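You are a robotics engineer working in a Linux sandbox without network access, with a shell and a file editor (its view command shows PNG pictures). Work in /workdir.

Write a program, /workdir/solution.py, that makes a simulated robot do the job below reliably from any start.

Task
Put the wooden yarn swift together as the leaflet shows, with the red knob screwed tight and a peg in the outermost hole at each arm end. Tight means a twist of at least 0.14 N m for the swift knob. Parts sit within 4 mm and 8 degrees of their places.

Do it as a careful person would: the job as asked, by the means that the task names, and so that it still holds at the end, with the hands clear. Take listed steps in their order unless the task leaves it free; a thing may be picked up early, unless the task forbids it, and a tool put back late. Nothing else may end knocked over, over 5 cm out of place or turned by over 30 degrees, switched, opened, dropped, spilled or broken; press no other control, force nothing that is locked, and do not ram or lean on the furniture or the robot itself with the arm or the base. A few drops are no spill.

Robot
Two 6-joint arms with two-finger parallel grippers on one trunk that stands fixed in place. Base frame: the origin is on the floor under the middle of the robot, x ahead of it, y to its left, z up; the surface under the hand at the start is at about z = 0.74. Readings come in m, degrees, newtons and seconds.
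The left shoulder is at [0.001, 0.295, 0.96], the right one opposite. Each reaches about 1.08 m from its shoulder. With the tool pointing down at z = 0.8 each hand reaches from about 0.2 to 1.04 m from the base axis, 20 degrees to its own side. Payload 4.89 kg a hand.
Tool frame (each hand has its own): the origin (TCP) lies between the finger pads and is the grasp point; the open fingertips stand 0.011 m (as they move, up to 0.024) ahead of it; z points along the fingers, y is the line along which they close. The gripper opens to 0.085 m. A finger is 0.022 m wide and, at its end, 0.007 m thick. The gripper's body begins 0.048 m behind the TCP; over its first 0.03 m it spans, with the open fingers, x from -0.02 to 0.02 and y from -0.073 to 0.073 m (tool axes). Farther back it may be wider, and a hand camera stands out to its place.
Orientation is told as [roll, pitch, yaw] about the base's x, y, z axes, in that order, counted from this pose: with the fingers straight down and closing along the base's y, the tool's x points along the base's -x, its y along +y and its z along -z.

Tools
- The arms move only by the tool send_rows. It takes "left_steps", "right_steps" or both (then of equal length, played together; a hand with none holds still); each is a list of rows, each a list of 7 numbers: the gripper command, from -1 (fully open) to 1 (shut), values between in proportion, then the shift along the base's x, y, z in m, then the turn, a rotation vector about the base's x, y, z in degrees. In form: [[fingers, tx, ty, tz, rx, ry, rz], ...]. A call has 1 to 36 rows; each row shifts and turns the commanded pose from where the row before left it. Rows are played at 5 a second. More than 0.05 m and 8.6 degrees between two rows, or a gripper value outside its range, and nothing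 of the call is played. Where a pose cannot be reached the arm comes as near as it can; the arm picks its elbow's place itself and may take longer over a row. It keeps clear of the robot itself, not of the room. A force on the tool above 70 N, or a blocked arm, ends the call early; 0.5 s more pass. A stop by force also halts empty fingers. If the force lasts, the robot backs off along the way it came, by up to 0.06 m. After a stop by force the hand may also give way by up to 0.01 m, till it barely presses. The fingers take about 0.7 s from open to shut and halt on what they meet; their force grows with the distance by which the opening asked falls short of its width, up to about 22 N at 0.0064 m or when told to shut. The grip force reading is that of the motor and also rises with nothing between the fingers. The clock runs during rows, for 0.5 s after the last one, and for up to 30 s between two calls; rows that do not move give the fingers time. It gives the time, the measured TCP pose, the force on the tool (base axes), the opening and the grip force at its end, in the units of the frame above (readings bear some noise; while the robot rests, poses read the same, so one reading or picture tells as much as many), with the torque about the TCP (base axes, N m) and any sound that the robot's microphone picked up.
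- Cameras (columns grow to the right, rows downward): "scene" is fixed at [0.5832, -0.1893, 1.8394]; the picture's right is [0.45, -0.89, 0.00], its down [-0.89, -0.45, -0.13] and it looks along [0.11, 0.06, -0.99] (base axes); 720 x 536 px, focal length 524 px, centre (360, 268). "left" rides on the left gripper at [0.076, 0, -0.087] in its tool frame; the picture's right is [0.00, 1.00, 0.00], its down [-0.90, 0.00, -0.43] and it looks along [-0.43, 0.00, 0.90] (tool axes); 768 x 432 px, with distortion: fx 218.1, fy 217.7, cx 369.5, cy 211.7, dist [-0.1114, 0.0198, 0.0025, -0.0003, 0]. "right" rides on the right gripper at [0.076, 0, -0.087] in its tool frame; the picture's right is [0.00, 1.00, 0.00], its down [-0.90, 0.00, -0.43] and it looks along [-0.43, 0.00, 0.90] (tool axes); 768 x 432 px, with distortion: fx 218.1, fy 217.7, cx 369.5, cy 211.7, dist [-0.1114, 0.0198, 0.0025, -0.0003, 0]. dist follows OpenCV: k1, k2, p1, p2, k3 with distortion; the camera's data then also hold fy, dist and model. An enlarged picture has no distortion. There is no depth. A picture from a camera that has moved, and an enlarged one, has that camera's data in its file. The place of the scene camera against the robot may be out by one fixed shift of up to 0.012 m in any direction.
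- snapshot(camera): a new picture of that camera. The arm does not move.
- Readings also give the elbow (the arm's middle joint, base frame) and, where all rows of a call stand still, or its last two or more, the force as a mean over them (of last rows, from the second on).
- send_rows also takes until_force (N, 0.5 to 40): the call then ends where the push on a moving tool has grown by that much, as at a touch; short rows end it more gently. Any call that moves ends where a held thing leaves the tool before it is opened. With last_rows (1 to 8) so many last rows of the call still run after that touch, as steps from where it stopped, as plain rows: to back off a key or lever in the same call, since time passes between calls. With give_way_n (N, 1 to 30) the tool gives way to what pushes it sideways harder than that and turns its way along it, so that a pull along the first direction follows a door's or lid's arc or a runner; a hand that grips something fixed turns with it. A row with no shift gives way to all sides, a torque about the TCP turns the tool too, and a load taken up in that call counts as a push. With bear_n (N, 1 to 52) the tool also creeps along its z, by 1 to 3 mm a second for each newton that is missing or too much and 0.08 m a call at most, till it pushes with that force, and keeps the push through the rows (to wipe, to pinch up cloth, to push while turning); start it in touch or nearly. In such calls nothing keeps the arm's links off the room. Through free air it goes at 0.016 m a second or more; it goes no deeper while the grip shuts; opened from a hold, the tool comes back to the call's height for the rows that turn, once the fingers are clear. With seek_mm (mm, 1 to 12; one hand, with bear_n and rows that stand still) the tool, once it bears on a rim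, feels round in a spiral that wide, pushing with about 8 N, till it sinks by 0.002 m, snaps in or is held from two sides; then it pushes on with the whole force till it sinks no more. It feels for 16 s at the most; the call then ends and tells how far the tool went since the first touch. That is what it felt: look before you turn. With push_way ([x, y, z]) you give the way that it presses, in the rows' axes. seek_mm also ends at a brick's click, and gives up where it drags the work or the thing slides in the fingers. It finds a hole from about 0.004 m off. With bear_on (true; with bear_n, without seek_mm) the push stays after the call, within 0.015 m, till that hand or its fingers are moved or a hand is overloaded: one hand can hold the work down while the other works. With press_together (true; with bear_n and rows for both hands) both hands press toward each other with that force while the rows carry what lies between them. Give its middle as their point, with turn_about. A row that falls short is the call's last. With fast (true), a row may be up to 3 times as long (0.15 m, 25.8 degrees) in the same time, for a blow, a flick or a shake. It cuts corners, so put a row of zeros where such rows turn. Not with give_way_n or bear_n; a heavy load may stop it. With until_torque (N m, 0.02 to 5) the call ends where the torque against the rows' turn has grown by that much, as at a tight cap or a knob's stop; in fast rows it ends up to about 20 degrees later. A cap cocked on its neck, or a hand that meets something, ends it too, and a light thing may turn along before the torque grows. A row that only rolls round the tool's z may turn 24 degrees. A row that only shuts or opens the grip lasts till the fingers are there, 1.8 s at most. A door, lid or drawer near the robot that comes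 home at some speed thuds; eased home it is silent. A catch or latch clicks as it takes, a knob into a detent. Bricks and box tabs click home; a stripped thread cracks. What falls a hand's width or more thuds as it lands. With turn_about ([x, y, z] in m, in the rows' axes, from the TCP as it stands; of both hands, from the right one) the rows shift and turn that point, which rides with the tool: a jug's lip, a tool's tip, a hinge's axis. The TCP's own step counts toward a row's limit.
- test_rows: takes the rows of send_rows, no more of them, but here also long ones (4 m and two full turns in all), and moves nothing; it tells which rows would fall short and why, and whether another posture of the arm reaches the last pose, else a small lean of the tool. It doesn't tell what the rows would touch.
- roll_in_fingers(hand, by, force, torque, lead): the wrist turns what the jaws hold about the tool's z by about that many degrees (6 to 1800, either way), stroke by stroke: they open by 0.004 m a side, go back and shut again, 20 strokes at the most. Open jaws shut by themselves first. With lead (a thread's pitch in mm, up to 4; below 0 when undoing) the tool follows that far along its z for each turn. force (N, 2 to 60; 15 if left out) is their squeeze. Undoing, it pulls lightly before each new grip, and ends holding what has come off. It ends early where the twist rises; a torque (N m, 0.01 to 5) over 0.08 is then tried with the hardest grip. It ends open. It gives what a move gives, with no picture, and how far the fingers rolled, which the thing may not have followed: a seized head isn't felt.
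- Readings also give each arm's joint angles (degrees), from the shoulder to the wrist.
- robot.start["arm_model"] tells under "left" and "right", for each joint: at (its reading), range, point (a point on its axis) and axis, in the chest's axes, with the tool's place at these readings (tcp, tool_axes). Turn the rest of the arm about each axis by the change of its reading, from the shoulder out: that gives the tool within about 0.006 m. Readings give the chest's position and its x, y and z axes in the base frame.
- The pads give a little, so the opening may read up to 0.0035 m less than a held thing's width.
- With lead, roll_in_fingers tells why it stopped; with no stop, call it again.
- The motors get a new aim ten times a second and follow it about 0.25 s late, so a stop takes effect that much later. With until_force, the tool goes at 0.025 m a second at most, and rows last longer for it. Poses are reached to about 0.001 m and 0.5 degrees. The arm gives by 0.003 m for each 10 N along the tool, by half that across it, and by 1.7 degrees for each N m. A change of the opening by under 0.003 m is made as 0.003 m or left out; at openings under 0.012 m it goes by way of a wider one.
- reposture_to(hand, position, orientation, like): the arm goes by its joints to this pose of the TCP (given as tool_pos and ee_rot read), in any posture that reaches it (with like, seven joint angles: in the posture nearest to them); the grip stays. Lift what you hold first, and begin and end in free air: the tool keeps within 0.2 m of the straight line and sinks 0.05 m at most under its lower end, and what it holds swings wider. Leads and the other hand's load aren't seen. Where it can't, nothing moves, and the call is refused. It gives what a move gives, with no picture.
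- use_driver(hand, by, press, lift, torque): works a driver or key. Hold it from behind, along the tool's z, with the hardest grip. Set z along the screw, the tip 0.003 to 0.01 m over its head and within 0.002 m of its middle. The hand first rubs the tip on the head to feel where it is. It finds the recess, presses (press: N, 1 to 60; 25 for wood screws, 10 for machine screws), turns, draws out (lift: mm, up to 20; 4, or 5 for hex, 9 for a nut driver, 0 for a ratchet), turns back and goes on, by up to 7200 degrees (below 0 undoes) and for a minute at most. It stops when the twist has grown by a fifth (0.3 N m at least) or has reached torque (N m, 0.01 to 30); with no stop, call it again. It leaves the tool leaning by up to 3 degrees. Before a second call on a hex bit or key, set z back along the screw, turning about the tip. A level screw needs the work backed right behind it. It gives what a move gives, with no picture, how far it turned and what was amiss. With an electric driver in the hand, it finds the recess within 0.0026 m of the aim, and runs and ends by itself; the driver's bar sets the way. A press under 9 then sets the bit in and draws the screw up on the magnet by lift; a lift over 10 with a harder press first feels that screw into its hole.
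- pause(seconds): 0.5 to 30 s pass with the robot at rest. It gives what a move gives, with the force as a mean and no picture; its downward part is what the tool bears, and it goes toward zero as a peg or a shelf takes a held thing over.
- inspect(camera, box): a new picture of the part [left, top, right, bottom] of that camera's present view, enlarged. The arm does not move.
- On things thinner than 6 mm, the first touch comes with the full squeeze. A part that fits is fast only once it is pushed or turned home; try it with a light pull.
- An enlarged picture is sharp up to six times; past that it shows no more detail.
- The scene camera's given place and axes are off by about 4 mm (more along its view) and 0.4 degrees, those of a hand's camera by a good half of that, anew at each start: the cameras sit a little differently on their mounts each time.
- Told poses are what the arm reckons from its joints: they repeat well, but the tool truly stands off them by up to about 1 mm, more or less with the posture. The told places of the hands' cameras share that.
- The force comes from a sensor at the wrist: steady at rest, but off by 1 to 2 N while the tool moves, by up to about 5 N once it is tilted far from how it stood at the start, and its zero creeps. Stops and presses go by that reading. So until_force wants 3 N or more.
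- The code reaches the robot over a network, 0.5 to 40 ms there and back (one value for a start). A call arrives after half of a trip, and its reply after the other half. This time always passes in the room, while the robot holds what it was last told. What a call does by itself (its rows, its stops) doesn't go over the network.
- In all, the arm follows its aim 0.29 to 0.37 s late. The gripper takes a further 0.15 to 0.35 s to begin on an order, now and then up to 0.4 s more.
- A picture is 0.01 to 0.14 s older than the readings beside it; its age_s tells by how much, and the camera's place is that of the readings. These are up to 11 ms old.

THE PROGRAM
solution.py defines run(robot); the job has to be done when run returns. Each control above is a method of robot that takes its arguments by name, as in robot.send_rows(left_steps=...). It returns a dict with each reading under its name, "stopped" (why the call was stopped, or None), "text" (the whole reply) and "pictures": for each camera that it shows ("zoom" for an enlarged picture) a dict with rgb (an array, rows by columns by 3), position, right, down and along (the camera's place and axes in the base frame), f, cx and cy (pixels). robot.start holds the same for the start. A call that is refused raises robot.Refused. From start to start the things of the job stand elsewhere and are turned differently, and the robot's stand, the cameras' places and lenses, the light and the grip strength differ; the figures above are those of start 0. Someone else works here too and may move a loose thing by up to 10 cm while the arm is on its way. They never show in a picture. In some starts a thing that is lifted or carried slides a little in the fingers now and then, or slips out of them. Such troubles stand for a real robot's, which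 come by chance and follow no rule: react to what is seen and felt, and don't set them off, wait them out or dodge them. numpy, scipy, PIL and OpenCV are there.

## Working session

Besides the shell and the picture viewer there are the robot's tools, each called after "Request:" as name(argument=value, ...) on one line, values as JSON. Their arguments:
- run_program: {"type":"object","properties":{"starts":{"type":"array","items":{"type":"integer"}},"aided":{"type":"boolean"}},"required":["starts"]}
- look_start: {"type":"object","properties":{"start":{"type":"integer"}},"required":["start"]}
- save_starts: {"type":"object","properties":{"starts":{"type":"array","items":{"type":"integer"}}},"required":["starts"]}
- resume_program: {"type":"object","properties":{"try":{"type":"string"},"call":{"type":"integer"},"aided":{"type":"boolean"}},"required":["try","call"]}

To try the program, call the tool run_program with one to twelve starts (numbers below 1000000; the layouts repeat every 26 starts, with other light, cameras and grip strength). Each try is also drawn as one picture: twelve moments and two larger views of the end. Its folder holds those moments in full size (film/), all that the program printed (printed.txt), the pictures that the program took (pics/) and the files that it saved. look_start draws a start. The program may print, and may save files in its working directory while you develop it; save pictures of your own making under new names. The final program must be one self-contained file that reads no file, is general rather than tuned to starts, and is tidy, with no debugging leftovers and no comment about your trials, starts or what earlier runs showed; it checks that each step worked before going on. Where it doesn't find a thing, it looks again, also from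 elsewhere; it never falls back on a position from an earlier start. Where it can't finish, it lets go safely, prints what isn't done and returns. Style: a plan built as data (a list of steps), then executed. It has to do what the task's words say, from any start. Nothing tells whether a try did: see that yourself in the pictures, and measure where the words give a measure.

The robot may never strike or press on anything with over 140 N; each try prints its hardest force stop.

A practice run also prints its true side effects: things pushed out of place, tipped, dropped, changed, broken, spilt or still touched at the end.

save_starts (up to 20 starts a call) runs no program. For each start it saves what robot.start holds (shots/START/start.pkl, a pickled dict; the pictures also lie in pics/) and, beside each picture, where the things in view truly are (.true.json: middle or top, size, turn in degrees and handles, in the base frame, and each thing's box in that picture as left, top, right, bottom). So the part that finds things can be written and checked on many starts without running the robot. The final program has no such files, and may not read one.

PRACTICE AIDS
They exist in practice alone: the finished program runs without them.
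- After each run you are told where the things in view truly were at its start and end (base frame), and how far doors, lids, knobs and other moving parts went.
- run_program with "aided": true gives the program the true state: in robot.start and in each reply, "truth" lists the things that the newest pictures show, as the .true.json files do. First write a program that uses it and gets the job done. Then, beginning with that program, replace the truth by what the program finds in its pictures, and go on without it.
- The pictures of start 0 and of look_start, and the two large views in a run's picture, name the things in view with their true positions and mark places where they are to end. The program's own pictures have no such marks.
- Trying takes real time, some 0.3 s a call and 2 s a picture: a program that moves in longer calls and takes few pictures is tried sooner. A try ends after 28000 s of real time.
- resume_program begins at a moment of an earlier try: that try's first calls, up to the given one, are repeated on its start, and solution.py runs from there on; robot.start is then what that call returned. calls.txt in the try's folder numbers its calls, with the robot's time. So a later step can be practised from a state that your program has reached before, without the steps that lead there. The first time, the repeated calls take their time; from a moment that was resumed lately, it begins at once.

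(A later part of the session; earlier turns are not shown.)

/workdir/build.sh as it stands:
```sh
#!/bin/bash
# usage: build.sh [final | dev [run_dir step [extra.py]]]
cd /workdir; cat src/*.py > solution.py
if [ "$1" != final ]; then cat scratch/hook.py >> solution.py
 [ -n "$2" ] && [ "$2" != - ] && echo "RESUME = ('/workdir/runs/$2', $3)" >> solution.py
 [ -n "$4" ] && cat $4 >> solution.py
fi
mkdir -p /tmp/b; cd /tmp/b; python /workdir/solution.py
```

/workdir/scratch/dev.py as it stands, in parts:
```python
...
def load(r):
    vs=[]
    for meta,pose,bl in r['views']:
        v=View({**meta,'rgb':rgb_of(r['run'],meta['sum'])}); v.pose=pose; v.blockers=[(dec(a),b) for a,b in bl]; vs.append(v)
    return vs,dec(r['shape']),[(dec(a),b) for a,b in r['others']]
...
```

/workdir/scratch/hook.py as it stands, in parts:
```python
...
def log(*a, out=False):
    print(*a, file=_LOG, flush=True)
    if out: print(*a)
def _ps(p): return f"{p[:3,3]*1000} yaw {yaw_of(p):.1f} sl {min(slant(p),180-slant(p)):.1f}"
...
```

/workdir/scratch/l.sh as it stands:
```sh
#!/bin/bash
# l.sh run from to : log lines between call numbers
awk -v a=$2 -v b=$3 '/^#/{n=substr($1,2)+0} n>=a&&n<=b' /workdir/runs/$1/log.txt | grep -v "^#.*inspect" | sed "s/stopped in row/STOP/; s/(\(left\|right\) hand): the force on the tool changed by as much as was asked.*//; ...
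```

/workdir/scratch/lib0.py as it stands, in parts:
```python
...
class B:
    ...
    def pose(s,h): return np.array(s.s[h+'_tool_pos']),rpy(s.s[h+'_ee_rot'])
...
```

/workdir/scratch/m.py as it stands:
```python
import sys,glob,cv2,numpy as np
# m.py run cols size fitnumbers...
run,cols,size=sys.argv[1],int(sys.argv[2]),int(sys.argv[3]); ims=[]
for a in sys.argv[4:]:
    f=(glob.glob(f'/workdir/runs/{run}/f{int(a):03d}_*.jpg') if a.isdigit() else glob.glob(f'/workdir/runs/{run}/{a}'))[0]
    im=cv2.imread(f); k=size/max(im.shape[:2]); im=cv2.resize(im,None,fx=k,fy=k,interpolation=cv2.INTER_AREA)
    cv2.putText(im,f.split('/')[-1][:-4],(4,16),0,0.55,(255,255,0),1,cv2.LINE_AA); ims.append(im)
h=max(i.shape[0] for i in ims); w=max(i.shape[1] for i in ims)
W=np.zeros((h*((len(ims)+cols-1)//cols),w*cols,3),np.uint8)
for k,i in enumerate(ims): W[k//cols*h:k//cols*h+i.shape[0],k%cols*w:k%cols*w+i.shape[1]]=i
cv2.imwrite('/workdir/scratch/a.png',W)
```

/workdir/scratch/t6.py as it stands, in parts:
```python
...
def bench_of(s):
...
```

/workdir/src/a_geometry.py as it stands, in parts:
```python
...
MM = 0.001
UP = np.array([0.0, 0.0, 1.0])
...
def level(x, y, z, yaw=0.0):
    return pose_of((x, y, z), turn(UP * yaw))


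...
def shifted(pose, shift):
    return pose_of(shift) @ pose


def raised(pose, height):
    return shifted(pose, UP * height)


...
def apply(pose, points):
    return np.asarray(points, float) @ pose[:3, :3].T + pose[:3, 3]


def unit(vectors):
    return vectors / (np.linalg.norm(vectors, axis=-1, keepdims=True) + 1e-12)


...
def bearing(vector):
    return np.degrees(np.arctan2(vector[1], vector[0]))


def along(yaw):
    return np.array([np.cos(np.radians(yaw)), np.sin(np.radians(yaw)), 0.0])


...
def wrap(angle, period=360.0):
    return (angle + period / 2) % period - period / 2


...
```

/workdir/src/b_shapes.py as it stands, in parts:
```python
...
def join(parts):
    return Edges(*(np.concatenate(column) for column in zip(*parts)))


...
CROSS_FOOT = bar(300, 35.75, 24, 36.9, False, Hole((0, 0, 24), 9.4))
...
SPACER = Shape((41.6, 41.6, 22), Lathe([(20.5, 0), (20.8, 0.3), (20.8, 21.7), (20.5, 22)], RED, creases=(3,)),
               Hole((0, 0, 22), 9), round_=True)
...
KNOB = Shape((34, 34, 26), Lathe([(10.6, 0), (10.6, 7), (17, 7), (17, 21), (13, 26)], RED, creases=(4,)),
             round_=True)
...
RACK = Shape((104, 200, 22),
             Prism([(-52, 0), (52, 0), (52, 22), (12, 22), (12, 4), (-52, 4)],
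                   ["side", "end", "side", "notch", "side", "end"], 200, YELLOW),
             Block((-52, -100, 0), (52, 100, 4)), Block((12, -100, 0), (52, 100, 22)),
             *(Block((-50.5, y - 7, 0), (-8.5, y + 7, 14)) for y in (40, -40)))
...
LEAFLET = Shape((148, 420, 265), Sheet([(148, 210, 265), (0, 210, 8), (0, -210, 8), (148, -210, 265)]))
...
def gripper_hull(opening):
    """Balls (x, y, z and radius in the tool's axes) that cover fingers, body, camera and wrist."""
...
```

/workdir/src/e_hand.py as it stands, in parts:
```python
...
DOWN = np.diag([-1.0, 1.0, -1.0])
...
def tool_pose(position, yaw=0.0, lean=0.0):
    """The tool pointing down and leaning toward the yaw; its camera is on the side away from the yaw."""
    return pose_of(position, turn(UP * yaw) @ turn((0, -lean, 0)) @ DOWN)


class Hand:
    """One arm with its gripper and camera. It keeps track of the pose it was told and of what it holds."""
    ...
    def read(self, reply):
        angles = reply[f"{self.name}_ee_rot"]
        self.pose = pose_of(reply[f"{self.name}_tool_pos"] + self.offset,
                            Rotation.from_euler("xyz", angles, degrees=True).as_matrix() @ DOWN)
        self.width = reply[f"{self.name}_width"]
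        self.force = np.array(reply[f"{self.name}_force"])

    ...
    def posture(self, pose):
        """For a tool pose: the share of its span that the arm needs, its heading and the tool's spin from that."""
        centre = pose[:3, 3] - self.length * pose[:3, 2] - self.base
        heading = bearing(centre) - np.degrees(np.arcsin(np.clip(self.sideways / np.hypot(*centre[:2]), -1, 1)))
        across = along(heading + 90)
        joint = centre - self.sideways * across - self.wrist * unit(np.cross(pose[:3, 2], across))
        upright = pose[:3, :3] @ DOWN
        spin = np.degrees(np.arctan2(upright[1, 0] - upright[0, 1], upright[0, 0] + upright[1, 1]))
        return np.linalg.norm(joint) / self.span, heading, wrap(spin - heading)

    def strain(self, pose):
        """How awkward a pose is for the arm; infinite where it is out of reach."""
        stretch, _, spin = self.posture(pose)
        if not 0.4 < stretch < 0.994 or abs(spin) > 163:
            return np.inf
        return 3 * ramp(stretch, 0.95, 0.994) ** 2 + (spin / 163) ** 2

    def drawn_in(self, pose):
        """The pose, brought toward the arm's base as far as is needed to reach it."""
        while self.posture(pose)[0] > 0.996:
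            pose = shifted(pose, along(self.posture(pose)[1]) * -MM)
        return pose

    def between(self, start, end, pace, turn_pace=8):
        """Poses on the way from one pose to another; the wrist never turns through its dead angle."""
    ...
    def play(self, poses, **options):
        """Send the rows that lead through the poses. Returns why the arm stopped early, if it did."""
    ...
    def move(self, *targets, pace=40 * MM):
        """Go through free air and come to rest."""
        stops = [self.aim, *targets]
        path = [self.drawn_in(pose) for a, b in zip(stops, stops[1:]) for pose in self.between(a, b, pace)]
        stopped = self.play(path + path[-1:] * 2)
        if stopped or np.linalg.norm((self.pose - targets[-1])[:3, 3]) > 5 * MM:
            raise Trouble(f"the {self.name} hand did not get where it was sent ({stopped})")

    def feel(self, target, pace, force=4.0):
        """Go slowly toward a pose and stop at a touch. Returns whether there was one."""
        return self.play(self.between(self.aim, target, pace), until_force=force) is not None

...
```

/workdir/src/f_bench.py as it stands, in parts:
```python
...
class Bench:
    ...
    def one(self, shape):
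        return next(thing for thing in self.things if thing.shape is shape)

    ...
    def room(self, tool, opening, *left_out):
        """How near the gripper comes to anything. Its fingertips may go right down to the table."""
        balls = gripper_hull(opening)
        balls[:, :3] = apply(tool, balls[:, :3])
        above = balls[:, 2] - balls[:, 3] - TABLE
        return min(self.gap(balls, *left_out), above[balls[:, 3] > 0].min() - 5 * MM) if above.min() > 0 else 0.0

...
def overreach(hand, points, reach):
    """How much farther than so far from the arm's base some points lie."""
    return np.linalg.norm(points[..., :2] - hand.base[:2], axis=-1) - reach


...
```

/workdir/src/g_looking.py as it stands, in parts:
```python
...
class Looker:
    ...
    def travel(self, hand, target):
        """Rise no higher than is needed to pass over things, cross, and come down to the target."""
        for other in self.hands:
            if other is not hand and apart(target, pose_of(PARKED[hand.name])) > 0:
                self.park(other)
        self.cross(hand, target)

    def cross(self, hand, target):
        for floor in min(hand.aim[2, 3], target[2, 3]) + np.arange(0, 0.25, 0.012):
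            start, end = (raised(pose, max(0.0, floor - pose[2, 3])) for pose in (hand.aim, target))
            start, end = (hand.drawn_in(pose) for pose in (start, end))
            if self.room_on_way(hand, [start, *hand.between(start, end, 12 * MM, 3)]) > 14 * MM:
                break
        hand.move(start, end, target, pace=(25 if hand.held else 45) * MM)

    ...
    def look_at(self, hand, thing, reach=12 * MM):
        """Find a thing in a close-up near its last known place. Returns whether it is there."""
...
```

```bash
cd /workdir && ls data/survey/*.pkl | wc -l; python - <<'EOF'
exec(open('/workdir/scratch/t6.py').read().split("if __name__=='__main__':\n  for s")[0])
for s in (0,2,3,7,8,9):
  for k in (s,s+26):
    try: b,h=bench_of(k)
    except Exception as e: print(k,e); continue
    print(k,np.array(b.map.top)*1000,' '.join(f'{t.name}{t.pose[:2,3]*1000}' for t in b.things if t.shape in (CROSS_FOOT,SPACER,KNOB,RACK,LEAFLET)))
EOF
python - <<'EOF'
import cv2,numpy as np
a=[cv2.imread(f'/workdir/shots/{s}/pics/000_scene.png') for s in (7,33,9,35)]
cv2.imwrite('/workdir/scratch/a.png',np.vstack([np.hstack(a[:2]),np.hstack(a[2:])]))
EOF
```

```text
36
0 [ 565.  -762.5  437.5] rack[ 735.3  -458.83] cross foot[945.64 131.64] knob[727.63  58.9 ] spacer[916.64 -98.77] leaflet[1029.5   -90.11]
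26 [ 560.  -757.5  442.5] rack[ 732.09 -454.12] cross foot[945.98 133.23] knob[725.54  58.55] spacer[913.84 -97.31] leaflet[1026.33  -87.22]
2 [ 567.5 -760.   442.5] rack[ 789.43 -530.19] cross foot[802.09  48.55] knob[820.85 279.33] spacer[992.29  27.32] leaflet[1003.05 -247.19]
28 [ 562.5 -765.   440. ] rack[ 785.19 -531.33] cross foot[799.61  46.56] knob[818.2  277.37] spacer[989.38  25.77] leaflet[ 997.79 -245.08]
3 [ 612.5 -867.5  340. ] rack[ 785.14 -517.53] cross foot[956.11  22.38] knob[815.49  18.71] spacer[802.26 147.35] leaflet[1031.49 -158.01]
29 [ 612.5 -862.5  340. ] rack[ 787.4 -515.3] cross foot[958.53  21.45] knob[817.34  17.53] spacer[803.62 145.9 ] leaflet[1030.22 -155.57]
7 [ 565. -760.  440.] rack[ 847.91 -479.86] cross foot[876.38  11.07] knob[680.31 118.02] spacer[1067.3    54.59] leaflet[ 982.06 -241.11]
33 [ 562.5 -762.5  435. ] rack[ 846.48 -481.78] cross foot[870.04   9.31] knob[677.64 116.52] spacer[1056.83   52.09] leaflet[ 974.85 -243.24]
8 [ 662.5 -810.   387.5] rack[ 923.23 -488.72] cross foot[1009.98   95.73] knob[891.83  34.84] spacer[794.24 203.26] leaflet[1137.49 -111.17]
34 [ 657.5 -817.5  385. ] rack[ 919.92 -492.21] cross foot[1012.65   94.46] knob[894.51  32.82] spacer[797.43 200.87] leaflet[1134.78 -114.04]
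9 [ 662.5 -810.   390. ] rack[ 913.13 -590.62] cross foot[1034.32   18.86] knob[880.52 134.65] spacer[ 900.31 -103.81] leaflet[1109.18 -322.73]
35 [ 660.  -817.5  390. ] rack[ 915.32 -595.02] cross foot[1033.78   18.26] knob[879.24 134.67] spacer[ 900.26 -107.3 ] leaflet[1102.35 -327.16]
```

View /workdir/scratch/a.png

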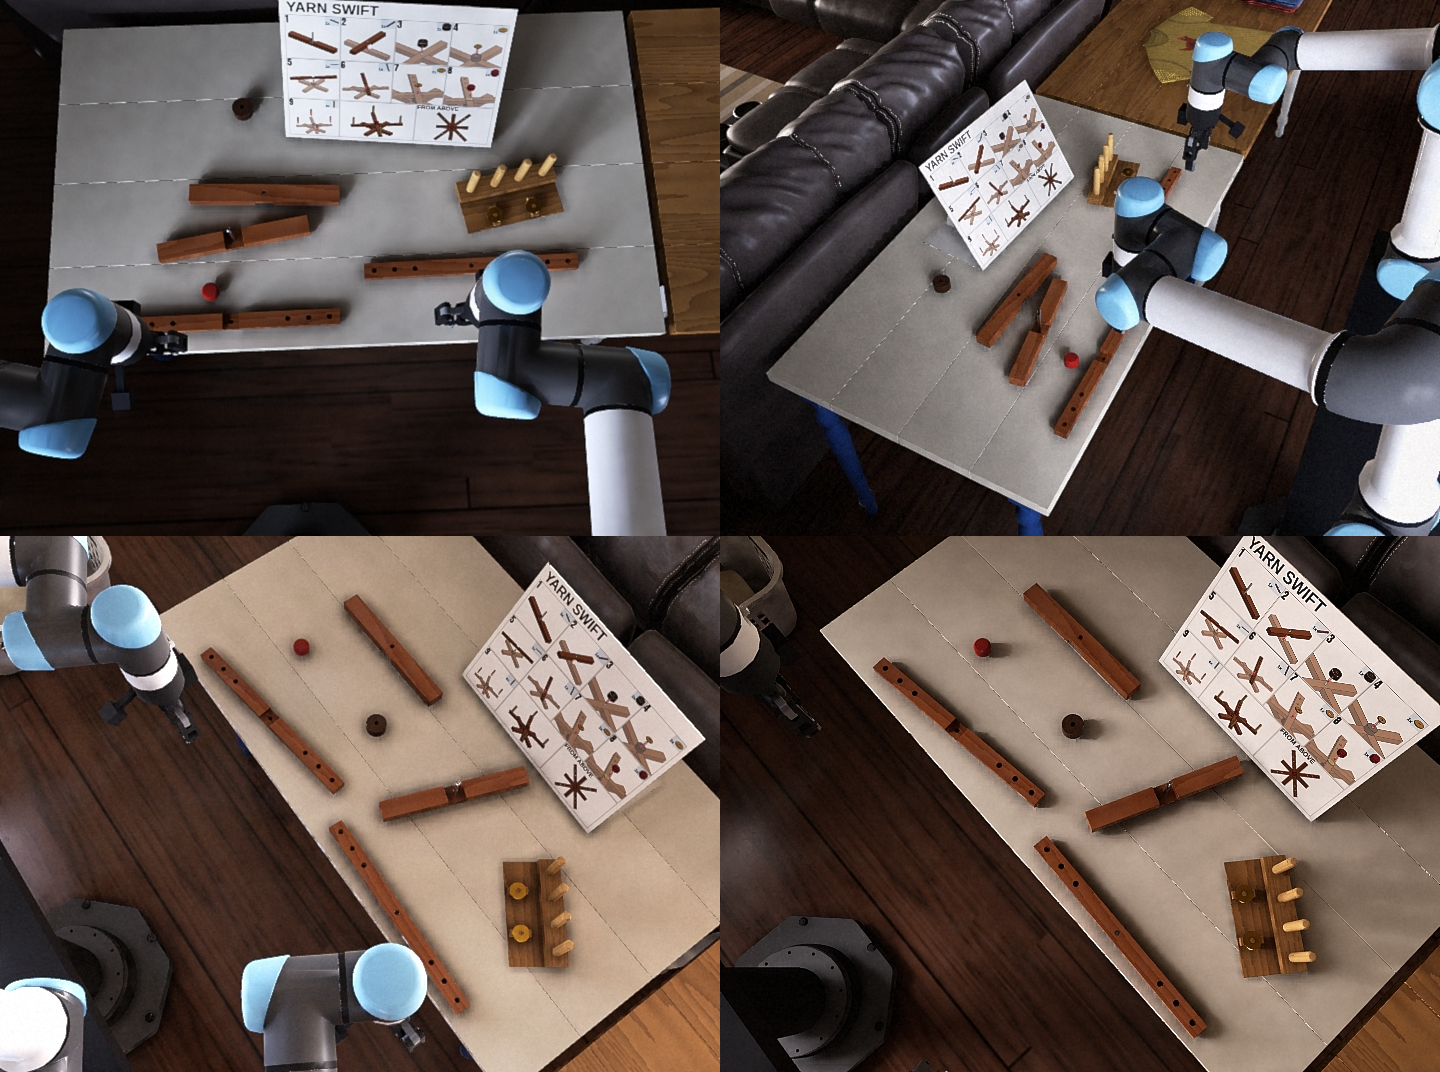

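```bash
cd /workdir && python - <<'EOF'
def sub(f,*pairs):
    s=open('src/'+f).read()
    for a,b in pairs:
        assert a in s,(f,a)
        s=s.replace(a,b)
    open('src/'+f,'w').write(s)
sub('e_hand.py',
('''        joint = centre - self.sideways * across - self.wrist * unit(np.cross(pose[:3, 2], across))
        upright = pose[:3, :3] @ DOWN
        spin = np.degrees(np.arctan2(upright[1, 0] - upright[0, 1], upright[0, 0] + upright[1, 1]))
        return np.linalg.norm(joint) / self.span, heading, wrap(spin - heading)
''','''        outward = unit(np.cross(pose[:3, 2], across))
        joint = centre - self.sideways * across - self.wrist * outward
        return np.linalg.norm(joint) / self.span, heading, bearing(-outward @ pose[:3, :2])
'''),
("abs(spin) > 163","abs(spin) > 170"),("(spin / 163)","(spin / 170)"))
EOF
cat > scratch/x_drag.py <<'EOF'
PLAN = PLAN[:2]
def extra(w):
    b = w.bench; hand = w.hands[0]
    th = max((b.one(s) for s in (CROSS_FOOT, SPACER)), key=lambda t: overreach(hand, t.pose[:3, 3], 0))
    for mode in ('pitch', 'roll'):
        top = apply(th.pose, UP * th.shape.height); yaw = bearing(top - hand.base)
        hand.opening = (60 * MM if not th.shape.round else 14 * MM) if mode == 'pitch' else 0.0
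        tool = tool_pose((0, 0, 0), yaw, 45) @ level(0, 0, 0, 168 if mode == 'pitch' else 90)
        if not np.isfinite(hand.strain(shifted(tool, top - along(yaw) * 0.05))): tool = tool_pose((0, 0, 0), yaw, 45) @ level(0, 0, 0, -168)
        tips = apply(tool, gripper_hull(hand.opening)[:30, :3]); low = tips[tips[:, 2] < tips[:, 2].min() + 3 * MM].mean(0); low[2] = tips[:, 2].min()
        tool = shifted(tool, top - low - along(yaw) * 6 * MM)
        log(mode, th.name, _ps(th.pose), hand.posture(tool), b.room(tool, hand.opening, th), out=True)
        w.travel(hand, hand.drawn_in(raised(tool, 30 * MM))); w.look_at(hand, th); log('before', _ps(th.pose), out=True)
        hand.move(hand.drawn_in(raised(tool, 12 * MM))); hand.feel(raised(tool, -12 * MM), 1.5 * MM, 4)
        for k in range(3):
            hand.play(hand.between(hand.aim, shifted(hand.aim, along(yaw) * -10 * MM), 4 * MM), bear_n=8)
        th.pose = shifted(th.pose, along(yaw) * -30 * MM)
        hand.move(raised(hand.aim, 40 * MM)); log(w.look_at(hand, th, 35 * MM), 'after', _ps(th.pose), out=True)
EOF
./build.sh dev - 0 scratch/x_drag.py; python - <<'EOF'
exec(open('/workdir/scratch/dev.py').read())
s0=pickle.load(open('/workdir/runs/012_start4/start.pkl','rb'))
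class R: start=s0
h=Hand(R,'left'); print(h.posture(h.pose), s0['left_joint angles']); print(h.posture(tool_pose((0.7,0.3,0.8),50,20)))
EOF
```

```text
(np.float64(0.6862275984904137), np.float64(-19.879744719108043), np.float64(19.97972434228779)) [19.9, 12.9, 0.0, 93.4, 106.4, 89.9, 20.0]
(np.float64(0.6172260199643159), np.float64(-4.746855036901177), np.float64(53.0504633901418))
```

Request:
run_program(starts=[9,7])

```text
start 9: the program ran to its end; ended at 100 s after 48 calls; force stops 0; side effects: none; picture: runs/020_start9/film.png
truly, at the start (base frame, m): 
truly, at the end (base frame, m): 
== 0 find the parts (call 0, t 0, real 0)
== 1 check the cameras (call 13, t 10.2, real 24)
   CALIB [ 0.7 -1.7 -0.8] [-0.14, -0.09, 0.02] bar [734.1  35.9 741.2] yaw 97.1 sl 0.0 [0.67, 0.91, 0.92, 0.99, 0.99, 0.98]
   CALIB [0.3 1.2 3.6] [0.07, -0.06, -0.05] bar [ 703.7 -440.9  740.2] yaw 88.3 sl 0.0 [0.82, 0.96, 0.96, 0.93, 0.97, 0.98]
== end 2 (call 39, t 75.9, real 66)
pitch cross foot [1035.8   20.1  740. ] yaw 91.0 sl 0.0 (np.float64(0.9781823561100521), np.float64(-11.521148104213557), np.float64(160.34066654323235)) 0.05
before [1033.6   20.4  740.4] yaw 90.9 sl 0.0
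Traceback (most recent call last):
  File "solution.py", line 1647, in run
    if 'extra' in globals(): extra(w)
                             ~~~~~^^^
  File "solution.py", line 1667, in extra
    hand.move(raised(hand.aim, 40 * MM)); log(w.look_at(hand, th, 35 * MM), 'after', _ps(th.pose), out=True)
    ~~~~~~~~~^^^^^^^^^^^^^^^^^^^^^^^^^^^
  File "solution.py", line 866, in move
    raise Trouble(f"the {self.name} hand did not get where it was sent ({stopped})")
<run_path>.Trouble: the left hand did not get where it was sent (None)

start 7: the program ran to its end; ended at 91 s after 47 calls; force stops 0; side effects: none; picture: runs/020_start7/film.png
truly, at the start (base frame, m): 
truly, at the end (base frame, m): 
== 0 find the parts (call 0, t 0, real 0)
== 1 check the cameras (call 12, t 4.9, real 16)
   CALIB [-0.9 -2.5  2.1] [0.12, 0.1, 0.19] bar [618.7  80.6 740.8] yaw 90.4 sl 0.0 [0.75, 0.93, 0.9, 0.88, 0.98, 0.99]
   CALIB [ 0.5 -0.6 -1.5] [-0.04, -0.03, 0.04] bar [ 709.5 -389.1  740.2] yaw 90.7 sl 0.0 [0.89, 0.93, 0.95, 0.87, 1.0, 0.98]
== end 2 (call 38, t 66.2, real 58)
pitch spacer [1067.8   55.6  740. ] yaw 0.0 sl 0.0 (np.float64(0.99007506646291), np.float64(-10.68283560659157), np.float64(161.46512163485863)) 0.042643731587029034
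before [1067.8   55.6  740. ] yaw 0.0 sl 0.0
Traceback (most recent call last):
  File "solution.py", line 1647, in run
    if 'extra' in globals(): extra(w)
                             ~~~~~^^^
  File "solution.py", line 1667, in extra
    hand.move(raised(hand.aim, 40 * MM)); log(w.look_at(hand, th, 35 * MM), 'after', _ps(th.pose), out=True)
    ~~~~~~~~~^^^^^^^^^^^^^^^^^^^^^^^^^^^
  File "solution.py", line 866, in move
    raise Trouble(f"the {self.name} hand did not get where it was sent ({stopped})")
<run_path>.Trouble: the left hand did not get where it was sent (None)
```

```bash
cd /workdir && scratch/l.sh 020_start9 40 70 260 | head -22; scratch/l.sh 020_start7 40 70 260 | head -20; python scratch/m.py 020_start7 2 768 $(ls runs/020_start7/f*jpg | tail -1 | sed 's/.*\/f0*\([0-9]*\)_.*/\1/') $(cd runs/020_start7; ls film/* | tail -1)
```

```text
#40 t82.3 r 18r d[-327.5 -261.2 247.7] -> [501. -682.5 1050.9] [-0.2, 0.1, -0.1] w85.2 F[0.3, 0.2, -0.3] T[-0.02, 0.06, 0.0] e101.7
#41 t89.5 l 29r d[541.7 -469.3 -230.2] -> [1041.6 47.8 821.8] [-11.7, 43.6, 141.1] w60.4 F[-0.6, 1.2, 2.1] T[-0.03, 0.1, -0.08] e24.6
 fit69 CROSS_FOOT #42 [1033.6 20.4 740.4] yaw 90.9 sl 0.0 d[-0.2 0.3 0.4] score 0.96 hole:0.92 side:1.00
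before [1033.6 20.4 740.4] yaw 90.9 sl 0.0
#43 t90.9 l 3r d[0. 0. -18.] -> [1042.1 48.3 803.8] [-11.7, 43.6, 141.0] w60.4 F[-0.8, 0.6, 1.9] T[0.02, 0.05, 0.01] e23.8
#44 t94.3 l 17r d[0. 0. -24.] uf4 -> [1042. 48.3 789.5] [-11.6, 43.7, 141.2] w60.4 F[0.3, 0.7, 3.1] T[-0.04, 0.13, -0.02] STOP 15 
#45 t95.7 l 3r d[-9.3 3.8 0. ] {'bear_n': 8} -> [1037.9 49.9 789.2] [-11.4, 44.2, 141.4] w60.4 F[2.5, -1.3, 9.2] T[-0.26, 0.1, 0.08] e26.3
#46 t97.0 l 3r d[-9.3 3.8 0. ] {'bear_n': 8} -> [1032.3 51.8 788.9] [-11.2, 44.6, 141.6] w60.4 F[4.1, -1.6, 13.5] T[-0.45, 0.12, 0.1] e29.9
#47 t98.3 l 3r d[-9.3 3.8 0. ] {'bear_n': 8} -> [1026.3 54.1 788.4] [-11.0, 44.9, 141.8] w60.8 F[5.5, -2.9, 17.2] T[-0.57, 0.1, 0.14] e33.5
#48 t99.8 l 4r d[0. 0. 40.] -> [1024.2 55.3 818.4] [-11.7, 43.9, 141.3] w60.4 F[-0.7, 1.0, 1.4] T[-0.04, 0.02, -0.08] e35.1
Traceback (most recent call last):
 File "solution.py", line 1647, in run
 if 'extra' in globals(): extra(w)
 ~~~~~^^^
 File "solution.py", line 1667, in extra
 hand.move(raised(hand.aim, 40 * MM)); log(w.look_at(hand, th, 35 * MM), 'after', _ps(th.pose), out=True)
 ~~~~~~~~~^^^^^^^^^^^^^^^^^^^^^^^^^^^
 File "solution.py", line 866, in move
 raise Trouble(f"the {self.name} hand did not get where it was sent ({stopped})")
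<run_path>.Trouble: the left hand did not get where it was sent (None)

#40 t80.6 l 29r d[557.8 -452.3 -231.6] -> [1058.4 68.1 819.3] [-12.0, 43.8, 143.2] w13.9 F[-0.6, 0.8, -0.8] T[-0.17, -0.17, -0.09] e18.0
 fit55 SPACER #41 [1065.2 66.3 740. ] yaw 0.0 sl 0.0 d[0.4 -1.3 0. ] score 0.18 body:0.37 hole:0.00
before [1067.8 55.6 740. ] yaw 0.0 sl 0.0
#42 t81.8 l 3r d[0. 0. -18.] -> [1058.4 68.3 800.9] [-12.0, 43.7, 143.2] w13.9 F[-0.6, 0.7, -0.8] T[-0.15, -0.16, -0.07] e17.1
#43 t85.9 l 17r d[0. 0. -24.] uf4 -> [1058.1 68.4 777.6] [-12.0, 43.8, 143.2] w13.9 F[-0.9, 0.6, -0.6] T[-0.14, -0.16, -0.06] e15.1
#44 t87.1 l 3r d[-9.4 3.4 0. ] {'bear_n': 8} -> [1055.1 69.7 771.3] [-12.0, 43.8, 143.2] w13.9 F[-0.6, 0.2, -0.7] T[-0.11, -0.18, -0.03] e17.9
#45 t88.4 l 3r d[-9.4 3.4 0. ] {'bear_n': 8} -> [1051.5 70.7 766.5] [-12.0, 43.9, 143.2] w13.9 F[-1.8, 0.7, 3.0] T[-0.15, -0.12, -0.08] e20.7
#46 t89.7 l 3r d[-9.4 3.4 0. ] {'bear_n': 8} -> [1048.3 71.8 766.2] [-12.2, 44.6, 143.1] w13.9 F[3.9, -1.6, 8.8] T[-0.29, -0.27, -0.05] e23.6
#47 t91.1 l 4r d[0. 0. 40.] -> [1046.3 71.8 799.7] [-12.0, 43.7, 143.3] w13.9 F[-1.0, 0.7, -0.9] T[-0.17, -0.22, -0.08] e26.3
Traceback (most recent call last):
 File "solution.py", line 1647, in run
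 if 'extra' in globals(): extra(w)
 ~~~~~^^^
 File "solution.py", line 1667, in extra
 hand.move(raised(hand.aim, 40 * MM)); log(w.look_at(hand, th, 35 * MM), 'after', _ps(th.pose), out=True)
 ~~~~~~~~~^^^^^^^^^^^^^^^^^^^^^^^^^^^
 File "solution.py", line 866, in move
 raise Trouble(f"the {self.name} hand did not get where it was sent ({stopped})")
<run_path>.Trouble: the left hand did not get where it was sent (None)
```

View /workdir/scratch/a.png

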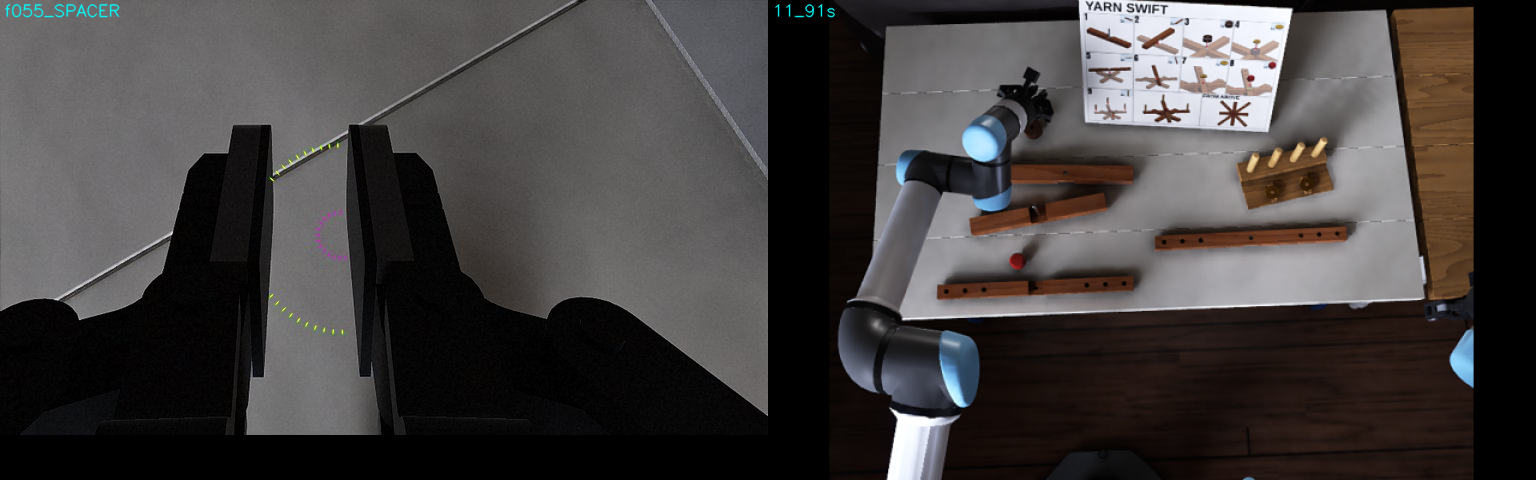

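```bash
cd /workdir && ls runs/020_start7/film runs/020_start9/film; python - <<'EOF'
import cv2,numpy as np,glob
a=[cv2.imread(f)[20:230,150:450] for f in sorted(glob.glob('/workdir/runs/020_start7/film/*'))[:12]]
b=[cv2.imread(f)[20:230,230:530] for f in sorted(glob.glob('/workdir/runs/020_start9/film/*'))[:12]]
cv2.imwrite('/workdir/scratch/a.png',np.vstack([np.hstack(a[:6]),np.hstack(a[6:]),np.hstack(b[6:])]))
EOF
```

```text
runs/020_start7/film:
00_0s.png
01_7s.png
02_21s.png
03_28s.png
04_34s.png
05_43s.png
06_58s.png
07_63s.png
08_73s.png
09_81s.png
10_91s.png
11_91s.png

runs/020_start9/film:
00_0s.png
01_8s.png
02_22s.png
03_30s.png
04_37s.png
05_42s.png
06_60s.png
07_68s.png
08_73s.png
09_82s.png
10_96s.png
11_100s.png
```

View /workdir/scratch/a.png

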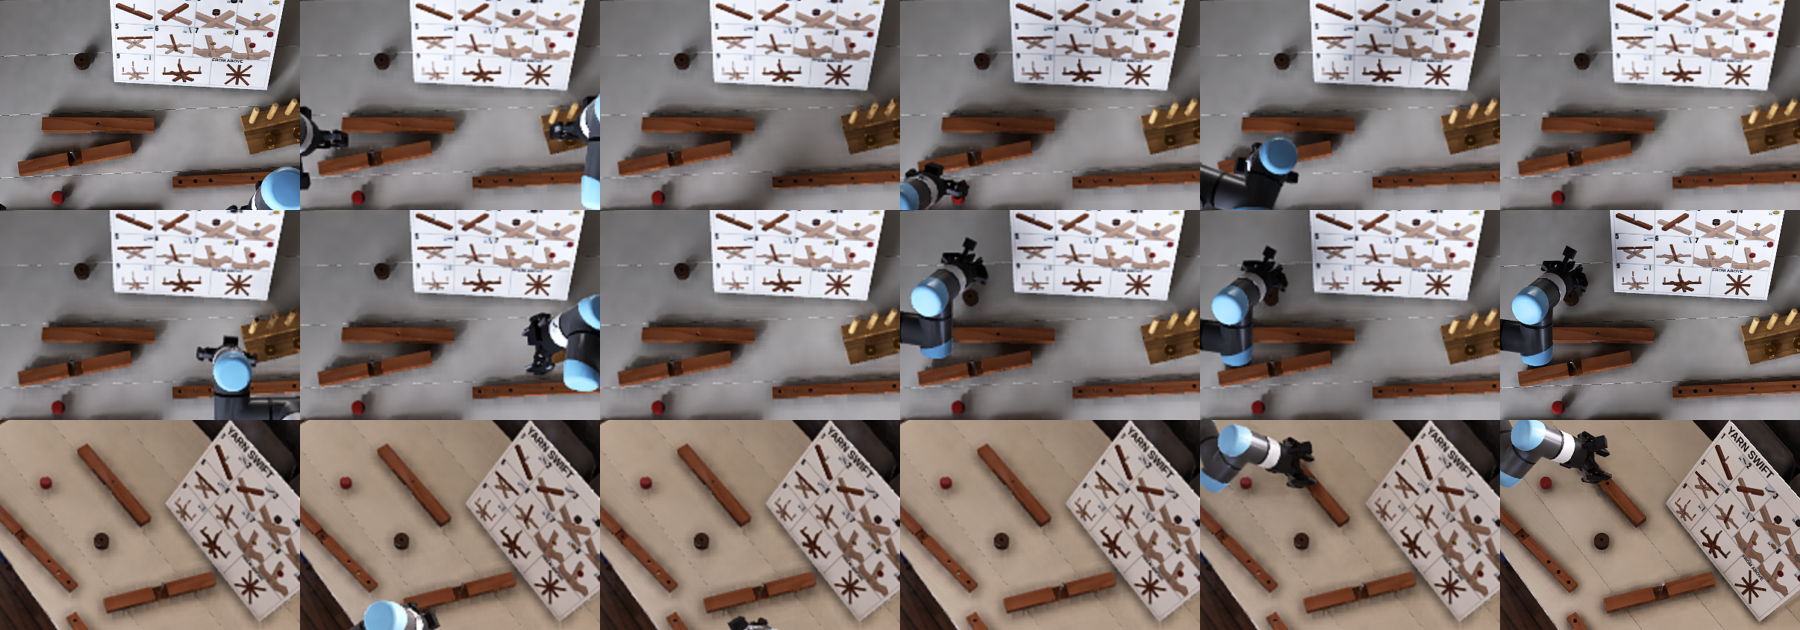

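```bash
cd /workdir && python - <<'EOF'
s=open('scratch/x_drag.py').read()
a=s.index("        for k in range(3):"); b=s.index("        th.pose = shifted")
s=s[:a]+"""        hand.play([raised(hand.aim, -2 * MM)] * 3)
        for k in range(3):
            hand.play(hand.between(hand.aim, shifted(hand.aim, along(yaw) * -10 * MM), 4 * MM))
"""+s[b:]
open('scratch/x_drag.py','w').write(s)
EOF
./build.sh dev 020_start9 2 scratch/x_drag.py
```

```text
(no output)
```

Request:
resume_program(try="runs/020_start9", call=39)

```text
start 9: the program ran to its end; ended at 121 s after 22 calls; force stops 0; side effects: none; picture: runs/021_start9/film.png
truly, at the start (base frame, m): 
truly, at the end (base frame, m): 
== end 2 (call 39, t 0, real 0)
pitch cross foot [1035.8   20.1  740. ] yaw 91.0 sl 0.0 (np.float64(0.9781823561100521), np.float64(-11.521148104213557), np.float64(160.34066654323235)) 0.05
before [1033.5   20.4  740.4] yaw 90.9 sl 0.0
True after [1005.3   32.   739.3] yaw 90.7 sl 0.0
roll cross foot [1005.3   32.   739.3] yaw 90.7 sl 0.0 (np.float64(0.9220759934046238), np.float64(-13.057193332036139), np.float64(-96.58268840877537)) 0.025575859543192195
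before [1004.8   32.4  739.9] yaw 90.7 sl 0.0
True after [977.7  44.1 740.1] yaw 90.8 sl 0.0
```

```bash
cd /workdir && scratch/l.sh 021_start9 40 70 260
```

```text
#40 t80.3 r 18r d[-327.5 -261.2 247.7] -> [501. -683.3 1051. ] [-0.1, 0.0, 0.1] w85.2 F[0.3, 0.2, 0.0] T[-0.02, 0.06, 0.0] e101.6
 TEXT 
#41 t87.5 l 29r d[541.7 -469.3 -230.2] -> [1042. 48.2 822.1] [-11.5, 43.9, 141.1] w60.4 F[-0.9, 1.3, 2.1] T[-0.04, 0.08, -0.06] e24.7
 fit1 CROSS_FOOT #42 [1033.5 20.4 740.4] yaw 90.9 sl 0.0 d[-0.3 0.3 0.4] score 0.96 hole:0.92 side:1.00
before [1033.5 20.4 740.4] yaw 90.9 sl 0.0
#43 t88.9 l 3r d[0. 0. -18.] -> [1042.1 48.2 804.3] [-11.5, 43.9, 141.1] w60.4 F[-0.9, 0.8, 2.5] T[0.03, 0.1, -0.01] e24.0
#44 t92.5 l 17r d[0. 0. -24.] uf4 -> [1042.4 48.4 789.2] [-11.4, 43.9, 141.2] w60.4 F[-0.2, 0.7, 3.5] T[-0.05, 0.05, -0.01] STOP 15 
#45 t93.8 l 3r d[0. 0. -2.] -> [1042.5 48.5 789.1] [-11.4, 44.0, 141.2] w60.4 F[-0.8, 1.3, 5.7] T[-0.09, 0.11, -0.03] e23.1
#46 t95.1 l 3r d[-9.3 3.8 0. ] -> [1033.4 52. 789.2] [-11.4, 44.2, 141.3] w60.4 F[1.3, 0.4, 5.4] T[-0.13, 0.06, 0.03] e29.3
#47 t96.4 l 3r d[-9.3 3.8 0. ] -> [1024.2 55.5 789.3] [-11.4, 44.2, 141.2] w60.4 F[1.2, -0.1, 4.8] T[-0.11, 0.05, 0.03] e34.3
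#48 t97.7 l 3r d[-9.3 3.8 0. ] -> [1014.7 59.7 789.3] [-11.4, 44.1, 141.3] w60.4 F[1.2, 0.0, 5.2] T[-0.13, 0.06, 0.02] e39.0
#49 t99.3 l 4r d[0. 0. 40.] -> [1014.1 59.9 827.5] [-11.5, 43.9, 141.1] w60.4 F[-1.0, 0.9, 1.9] T[-0.02, 0.05, -0.04] e40.2
 fit2 CROSS_FOOT #50 [1005.3 32. 739.3] yaw 90.7 sl 0.0 d[-0.5 0.1 -1.1] score 1.00 end:1.00 hole:1.00 side:1.00
True after [1005.3 32. 739.3] yaw 90.7 sl 0.0
roll cross foot [1005.3 32. 739.3] yaw 90.7 sl 0.0 ((0.9220759934046238), np.float64(-13.057193332036139), np.float64(-96.58268840877537)) 0.025575859543192195
#51 t108.2 l 36r d[-26.9 -20.6 -11. ] -> [988.1 40.1 817.5] [44.6, -0.1, -112.6] w0.0 F[-0.7, 0.7, 1.9] T[0.0, 0.05, -0.03] e46.3
#52 t109.1 l 1r d[0. 0. 0.] -> [988.1 40. 817.4] [44.6, -0.1, -112.6] w0.0 F[-0.5, 0.8, 2.0] T[-0.01, 0.08, -0.04] e46.3
 fit3 CROSS_FOOT #53 [1004.8 32.4 739.9] yaw 90.7 sl 0.0 d[0.5 0.4 0.6] score 0.97 hole:1.00 notch:0.94 side:0.98
before [1004.8 32.4 739.9] yaw 90.7 sl 0.0
#54 t110.6 l 3r d[0. 0. -18.] -> [987.7 40. 799.3] [44.6, -0.1, -112.6] w0.0 F[-1.0, 1.2, 2.2] T[-0.03, 0.08, -0.04] e46.0
#55 t114.1 l 17r d[0. 0. -24.] uf4 -> [988. 40. 784.3] [44.6, -0.1, -112.6] w0.0 F[-0.1, 0.9, 3.3] T[-0.01, 0.06, -0.04] STOP 15 
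#56 t115.4 l 3r d[0. 0. -2.] -> [987.9 40. 784.2] [44.8, -0.1, -112.6] w0.0 F[-0.8, 1.0, 5.7] T[0.01, 0.04, -0.05] e45.5
#57 t116.7 l 3r d[-9.3 3.8 0. ] -> [979.3 43.8 784.2] [44.9, -0.1, -112.7] w0.0 F[1.5, 0.0, 5.6] T[-0.01, 0.02, -0.09] e48.9
#58 t118.0 l 3r d[-9.3 3.8 0. ] -> [969.7 48.1 784.1] [44.9, -0.1, -112.7] w0.0 F[1.4, -0.1, 5.4] T[-0.01, 0.0, -0.09] e52.4
#59 t119.4 l 3r d[-9.3 3.8 0. ] -> [960.4 51.7 784.2] [44.9, -0.1, -112.7] w0.0 F[1.4, 0.4, 5.2] T[0.01, 0.0, -0.05] e55.5
#60 t120.9 l 4r d[0. 0. 40.] -> [960.2 52. 822.2] [44.6, -0.1, -112.6] w0.0 F[-0.7, 0.9, 1.5] T[-0.04, 0.04, -0.05] e56.4
 fit4 CROSS_FOOT #61 [977.7 44.1 740.1] yaw 90.8 sl 0.0 d[0.7 0.4 0.2] score 0.98 hole:1.00 notch:0.94 side:0.99
True after [977.7 44.1 740.1] yaw 90.8 sl 0.0
```

```bash
cd /workdir && cat > scratch/x_settle.py <<'EOF'
PLAN = PLAN[:2]
def extra(w):
    rng = np.random.default_rng(0)
    for hand in w.hands:
        for k in range(4):
            target = tool_pose((rng.uniform(0.65, 0.85), rng.uniform(-0.1, 0.05), 0.90), rng.uniform(-90, 90))
            if not np.isfinite(hand.strain(target)): continue
            w.travel(hand, raised(target, 0.03)); hd = hand.posture(target)[1]
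            for side in (0, 2.5):
                corr = np.zeros(3); out = []
                for it in range(4):
                    aim = shifted(target, corr); off = UP * 5 * MM + along(hd + 90) * side * MM
                    hand.play([shifted(aim, off)] * 3 + [shifted(aim, off * 0.5), aim, aim])
                    e = (hand.pose - target)[:3, 3]; corr[:2] -= e[:2]; out.append(f'({e @ along(hd) * 1000:.1f},{e @ along(hd + 90) * 1000:.1f},{e[2]*1000:.1f})')
                    if it == 3:
                        for j in range(3):
                            hand.feel(raised(hand.aim, -3.6 * MM), 1.2 * MM); e = (hand.pose - target)[:3, 3]; out.append(f'down({e @ along(hd) * 1000:.1f},{e @ along(hd + 90) * 1000:.1f})')
                log(hand.name, side, ' '.join(out), out=True)
EOF
./build.sh dev 020_start9 2 scratch/x_settle.py
```

```text
(no output)
```

Request:
resume_program(try="runs/020_start9", call=39)

```text
start 9: the program ran to its end; ended at 314 s after 122 calls; force stops 0; side effects: none; picture: runs/022_start9/film.png
truly, at the start (base frame, m): 
truly, at the end (base frame, m): 
== end 2 (call 39, t 0, real 0)
left 0 (0.2,-1.4,1.2) (-0.2,0.4,1.2) (-0.2,0.4,1.1) (-0.2,-0.2,1.2) down(-0.0,-0.2) down(0.1,-0.0) down(0.3,-0.3)
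left 2.5 (-0.1,-0.9,0.8) (0.2,0.0,1.2) (-0.1,0.1,0.5) (0.1,0.1,1.4) down(0.0,0.2) down(0.1,0.1) down(-0.0,0.1)
left 0 (0.7,-1.3,0.6) (-0.2,0.0,-0.4) (0.5,-0.1,-0.0) (-0.1,0.2,0.2) down(-0.3,0.2) down(-0.4,0.4) down(0.0,0.2)
left 2.5 (0.5,-1.4,-0.1) (0.3,-0.1,-0.1) (0.4,-0.0,0.4) (-0.9,-0.6,0.2) down(-0.6,-0.2) down(-0.6,-0.4) down(-0.5,-0.2)
left 0 (1.2,-2.0,-0.2) (-0.3,0.4,-0.4) (0.6,-0.5,-0.3) (-0.4,-0.1,-0.1) down(-0.1,0.0) down(-0.1,0.0) down(-0.0,-0.0)
left 2.5 (0.8,-2.1,-0.5) (0.7,0.1,0.1) (0.1,0.2,0.2) (-0.1,-0.4,-0.5) down(0.1,-0.3) down(0.2,-0.3) down(0.1,-0.2)
left 0 (1.1,-2.5,-0.7) (-0.2,0.2,-0.3) (-0.2,0.0,-1.1) (0.8,-0.2,-1.0) down(0.8,-0.2) down(0.9,-0.3) down(0.7,-0.6)
left 2.5 (-0.3,-0.2,0.4) (-0.1,0.1,0.1) (-0.1,0.1,-0.3) (-0.2,0.2,0.5) down(0.0,0.2) down(-0.1,0.1) down(0.0,0.1)
right 0 (-1.0,-0.7,0.6) (0.2,0.2,1.0) (0.3,0.1,0.7) (0.2,0.1,1.2) down(0.2,0.2) down(0.1,-0.1) down(0.4,0.2)
right 2.5 (-0.4,-0.7,0.9) (-0.1,-0.3,0.8) (0.0,0.4,0.5) (0.1,0.2,0.6) down(-0.0,0.2) down(-0.2,0.0) down(0.0,0.1)
right 0 (-0.6,-1.2,1.1) (-0.0,0.7,0.8) (0.6,-0.1,1.2) (-0.3,-0.3,0.5) down(-0.5,0.2) down(-0.3,0.1) down(-0.5,-0.1)
right 2.5 (-0.9,-0.6,1.0) (0.0,0.1,1.0) (0.0,0.1,1.1) (-0.0,-0.2,0.6) down(0.1,-0.0) down(0.2,-0.1) down(0.3,-0.0)
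right 0 (-0.9,-0.6,0.6) (0.0,-0.1,0.7) (-0.1,-0.1,1.0) (-0.2,-0.0,1.1) down(-0.5,0.1) down(-0.3,-0.0) down(-0.5,-0.0)
right 2.5 (-1.9,-1.0,1.0) (0.4,-0.3,0.6) (-0.4,0.7,1.0) (0.5,-0.6,1.2) down(0.6,-0.6) down(0.4,-0.6) down(0.5,-0.6)
right 0 (-1.9,-0.7,0.6) (0.6,-0.4,0.8) (-0.3,0.6,0.4) (0.5,-0.2,0.8) down(0.3,-0.2) down(0.2,-0.1) down(0.2,-0.1)
right 2.5 (-1.6,-0.7,0.4) (0.2,0.1,0.8) (0.3,0.1,1.0) (0.2,-0.1,0.5) down(-0.1,-0.1) down(-0.1,0.1) down(-0.2,-0.0)
```

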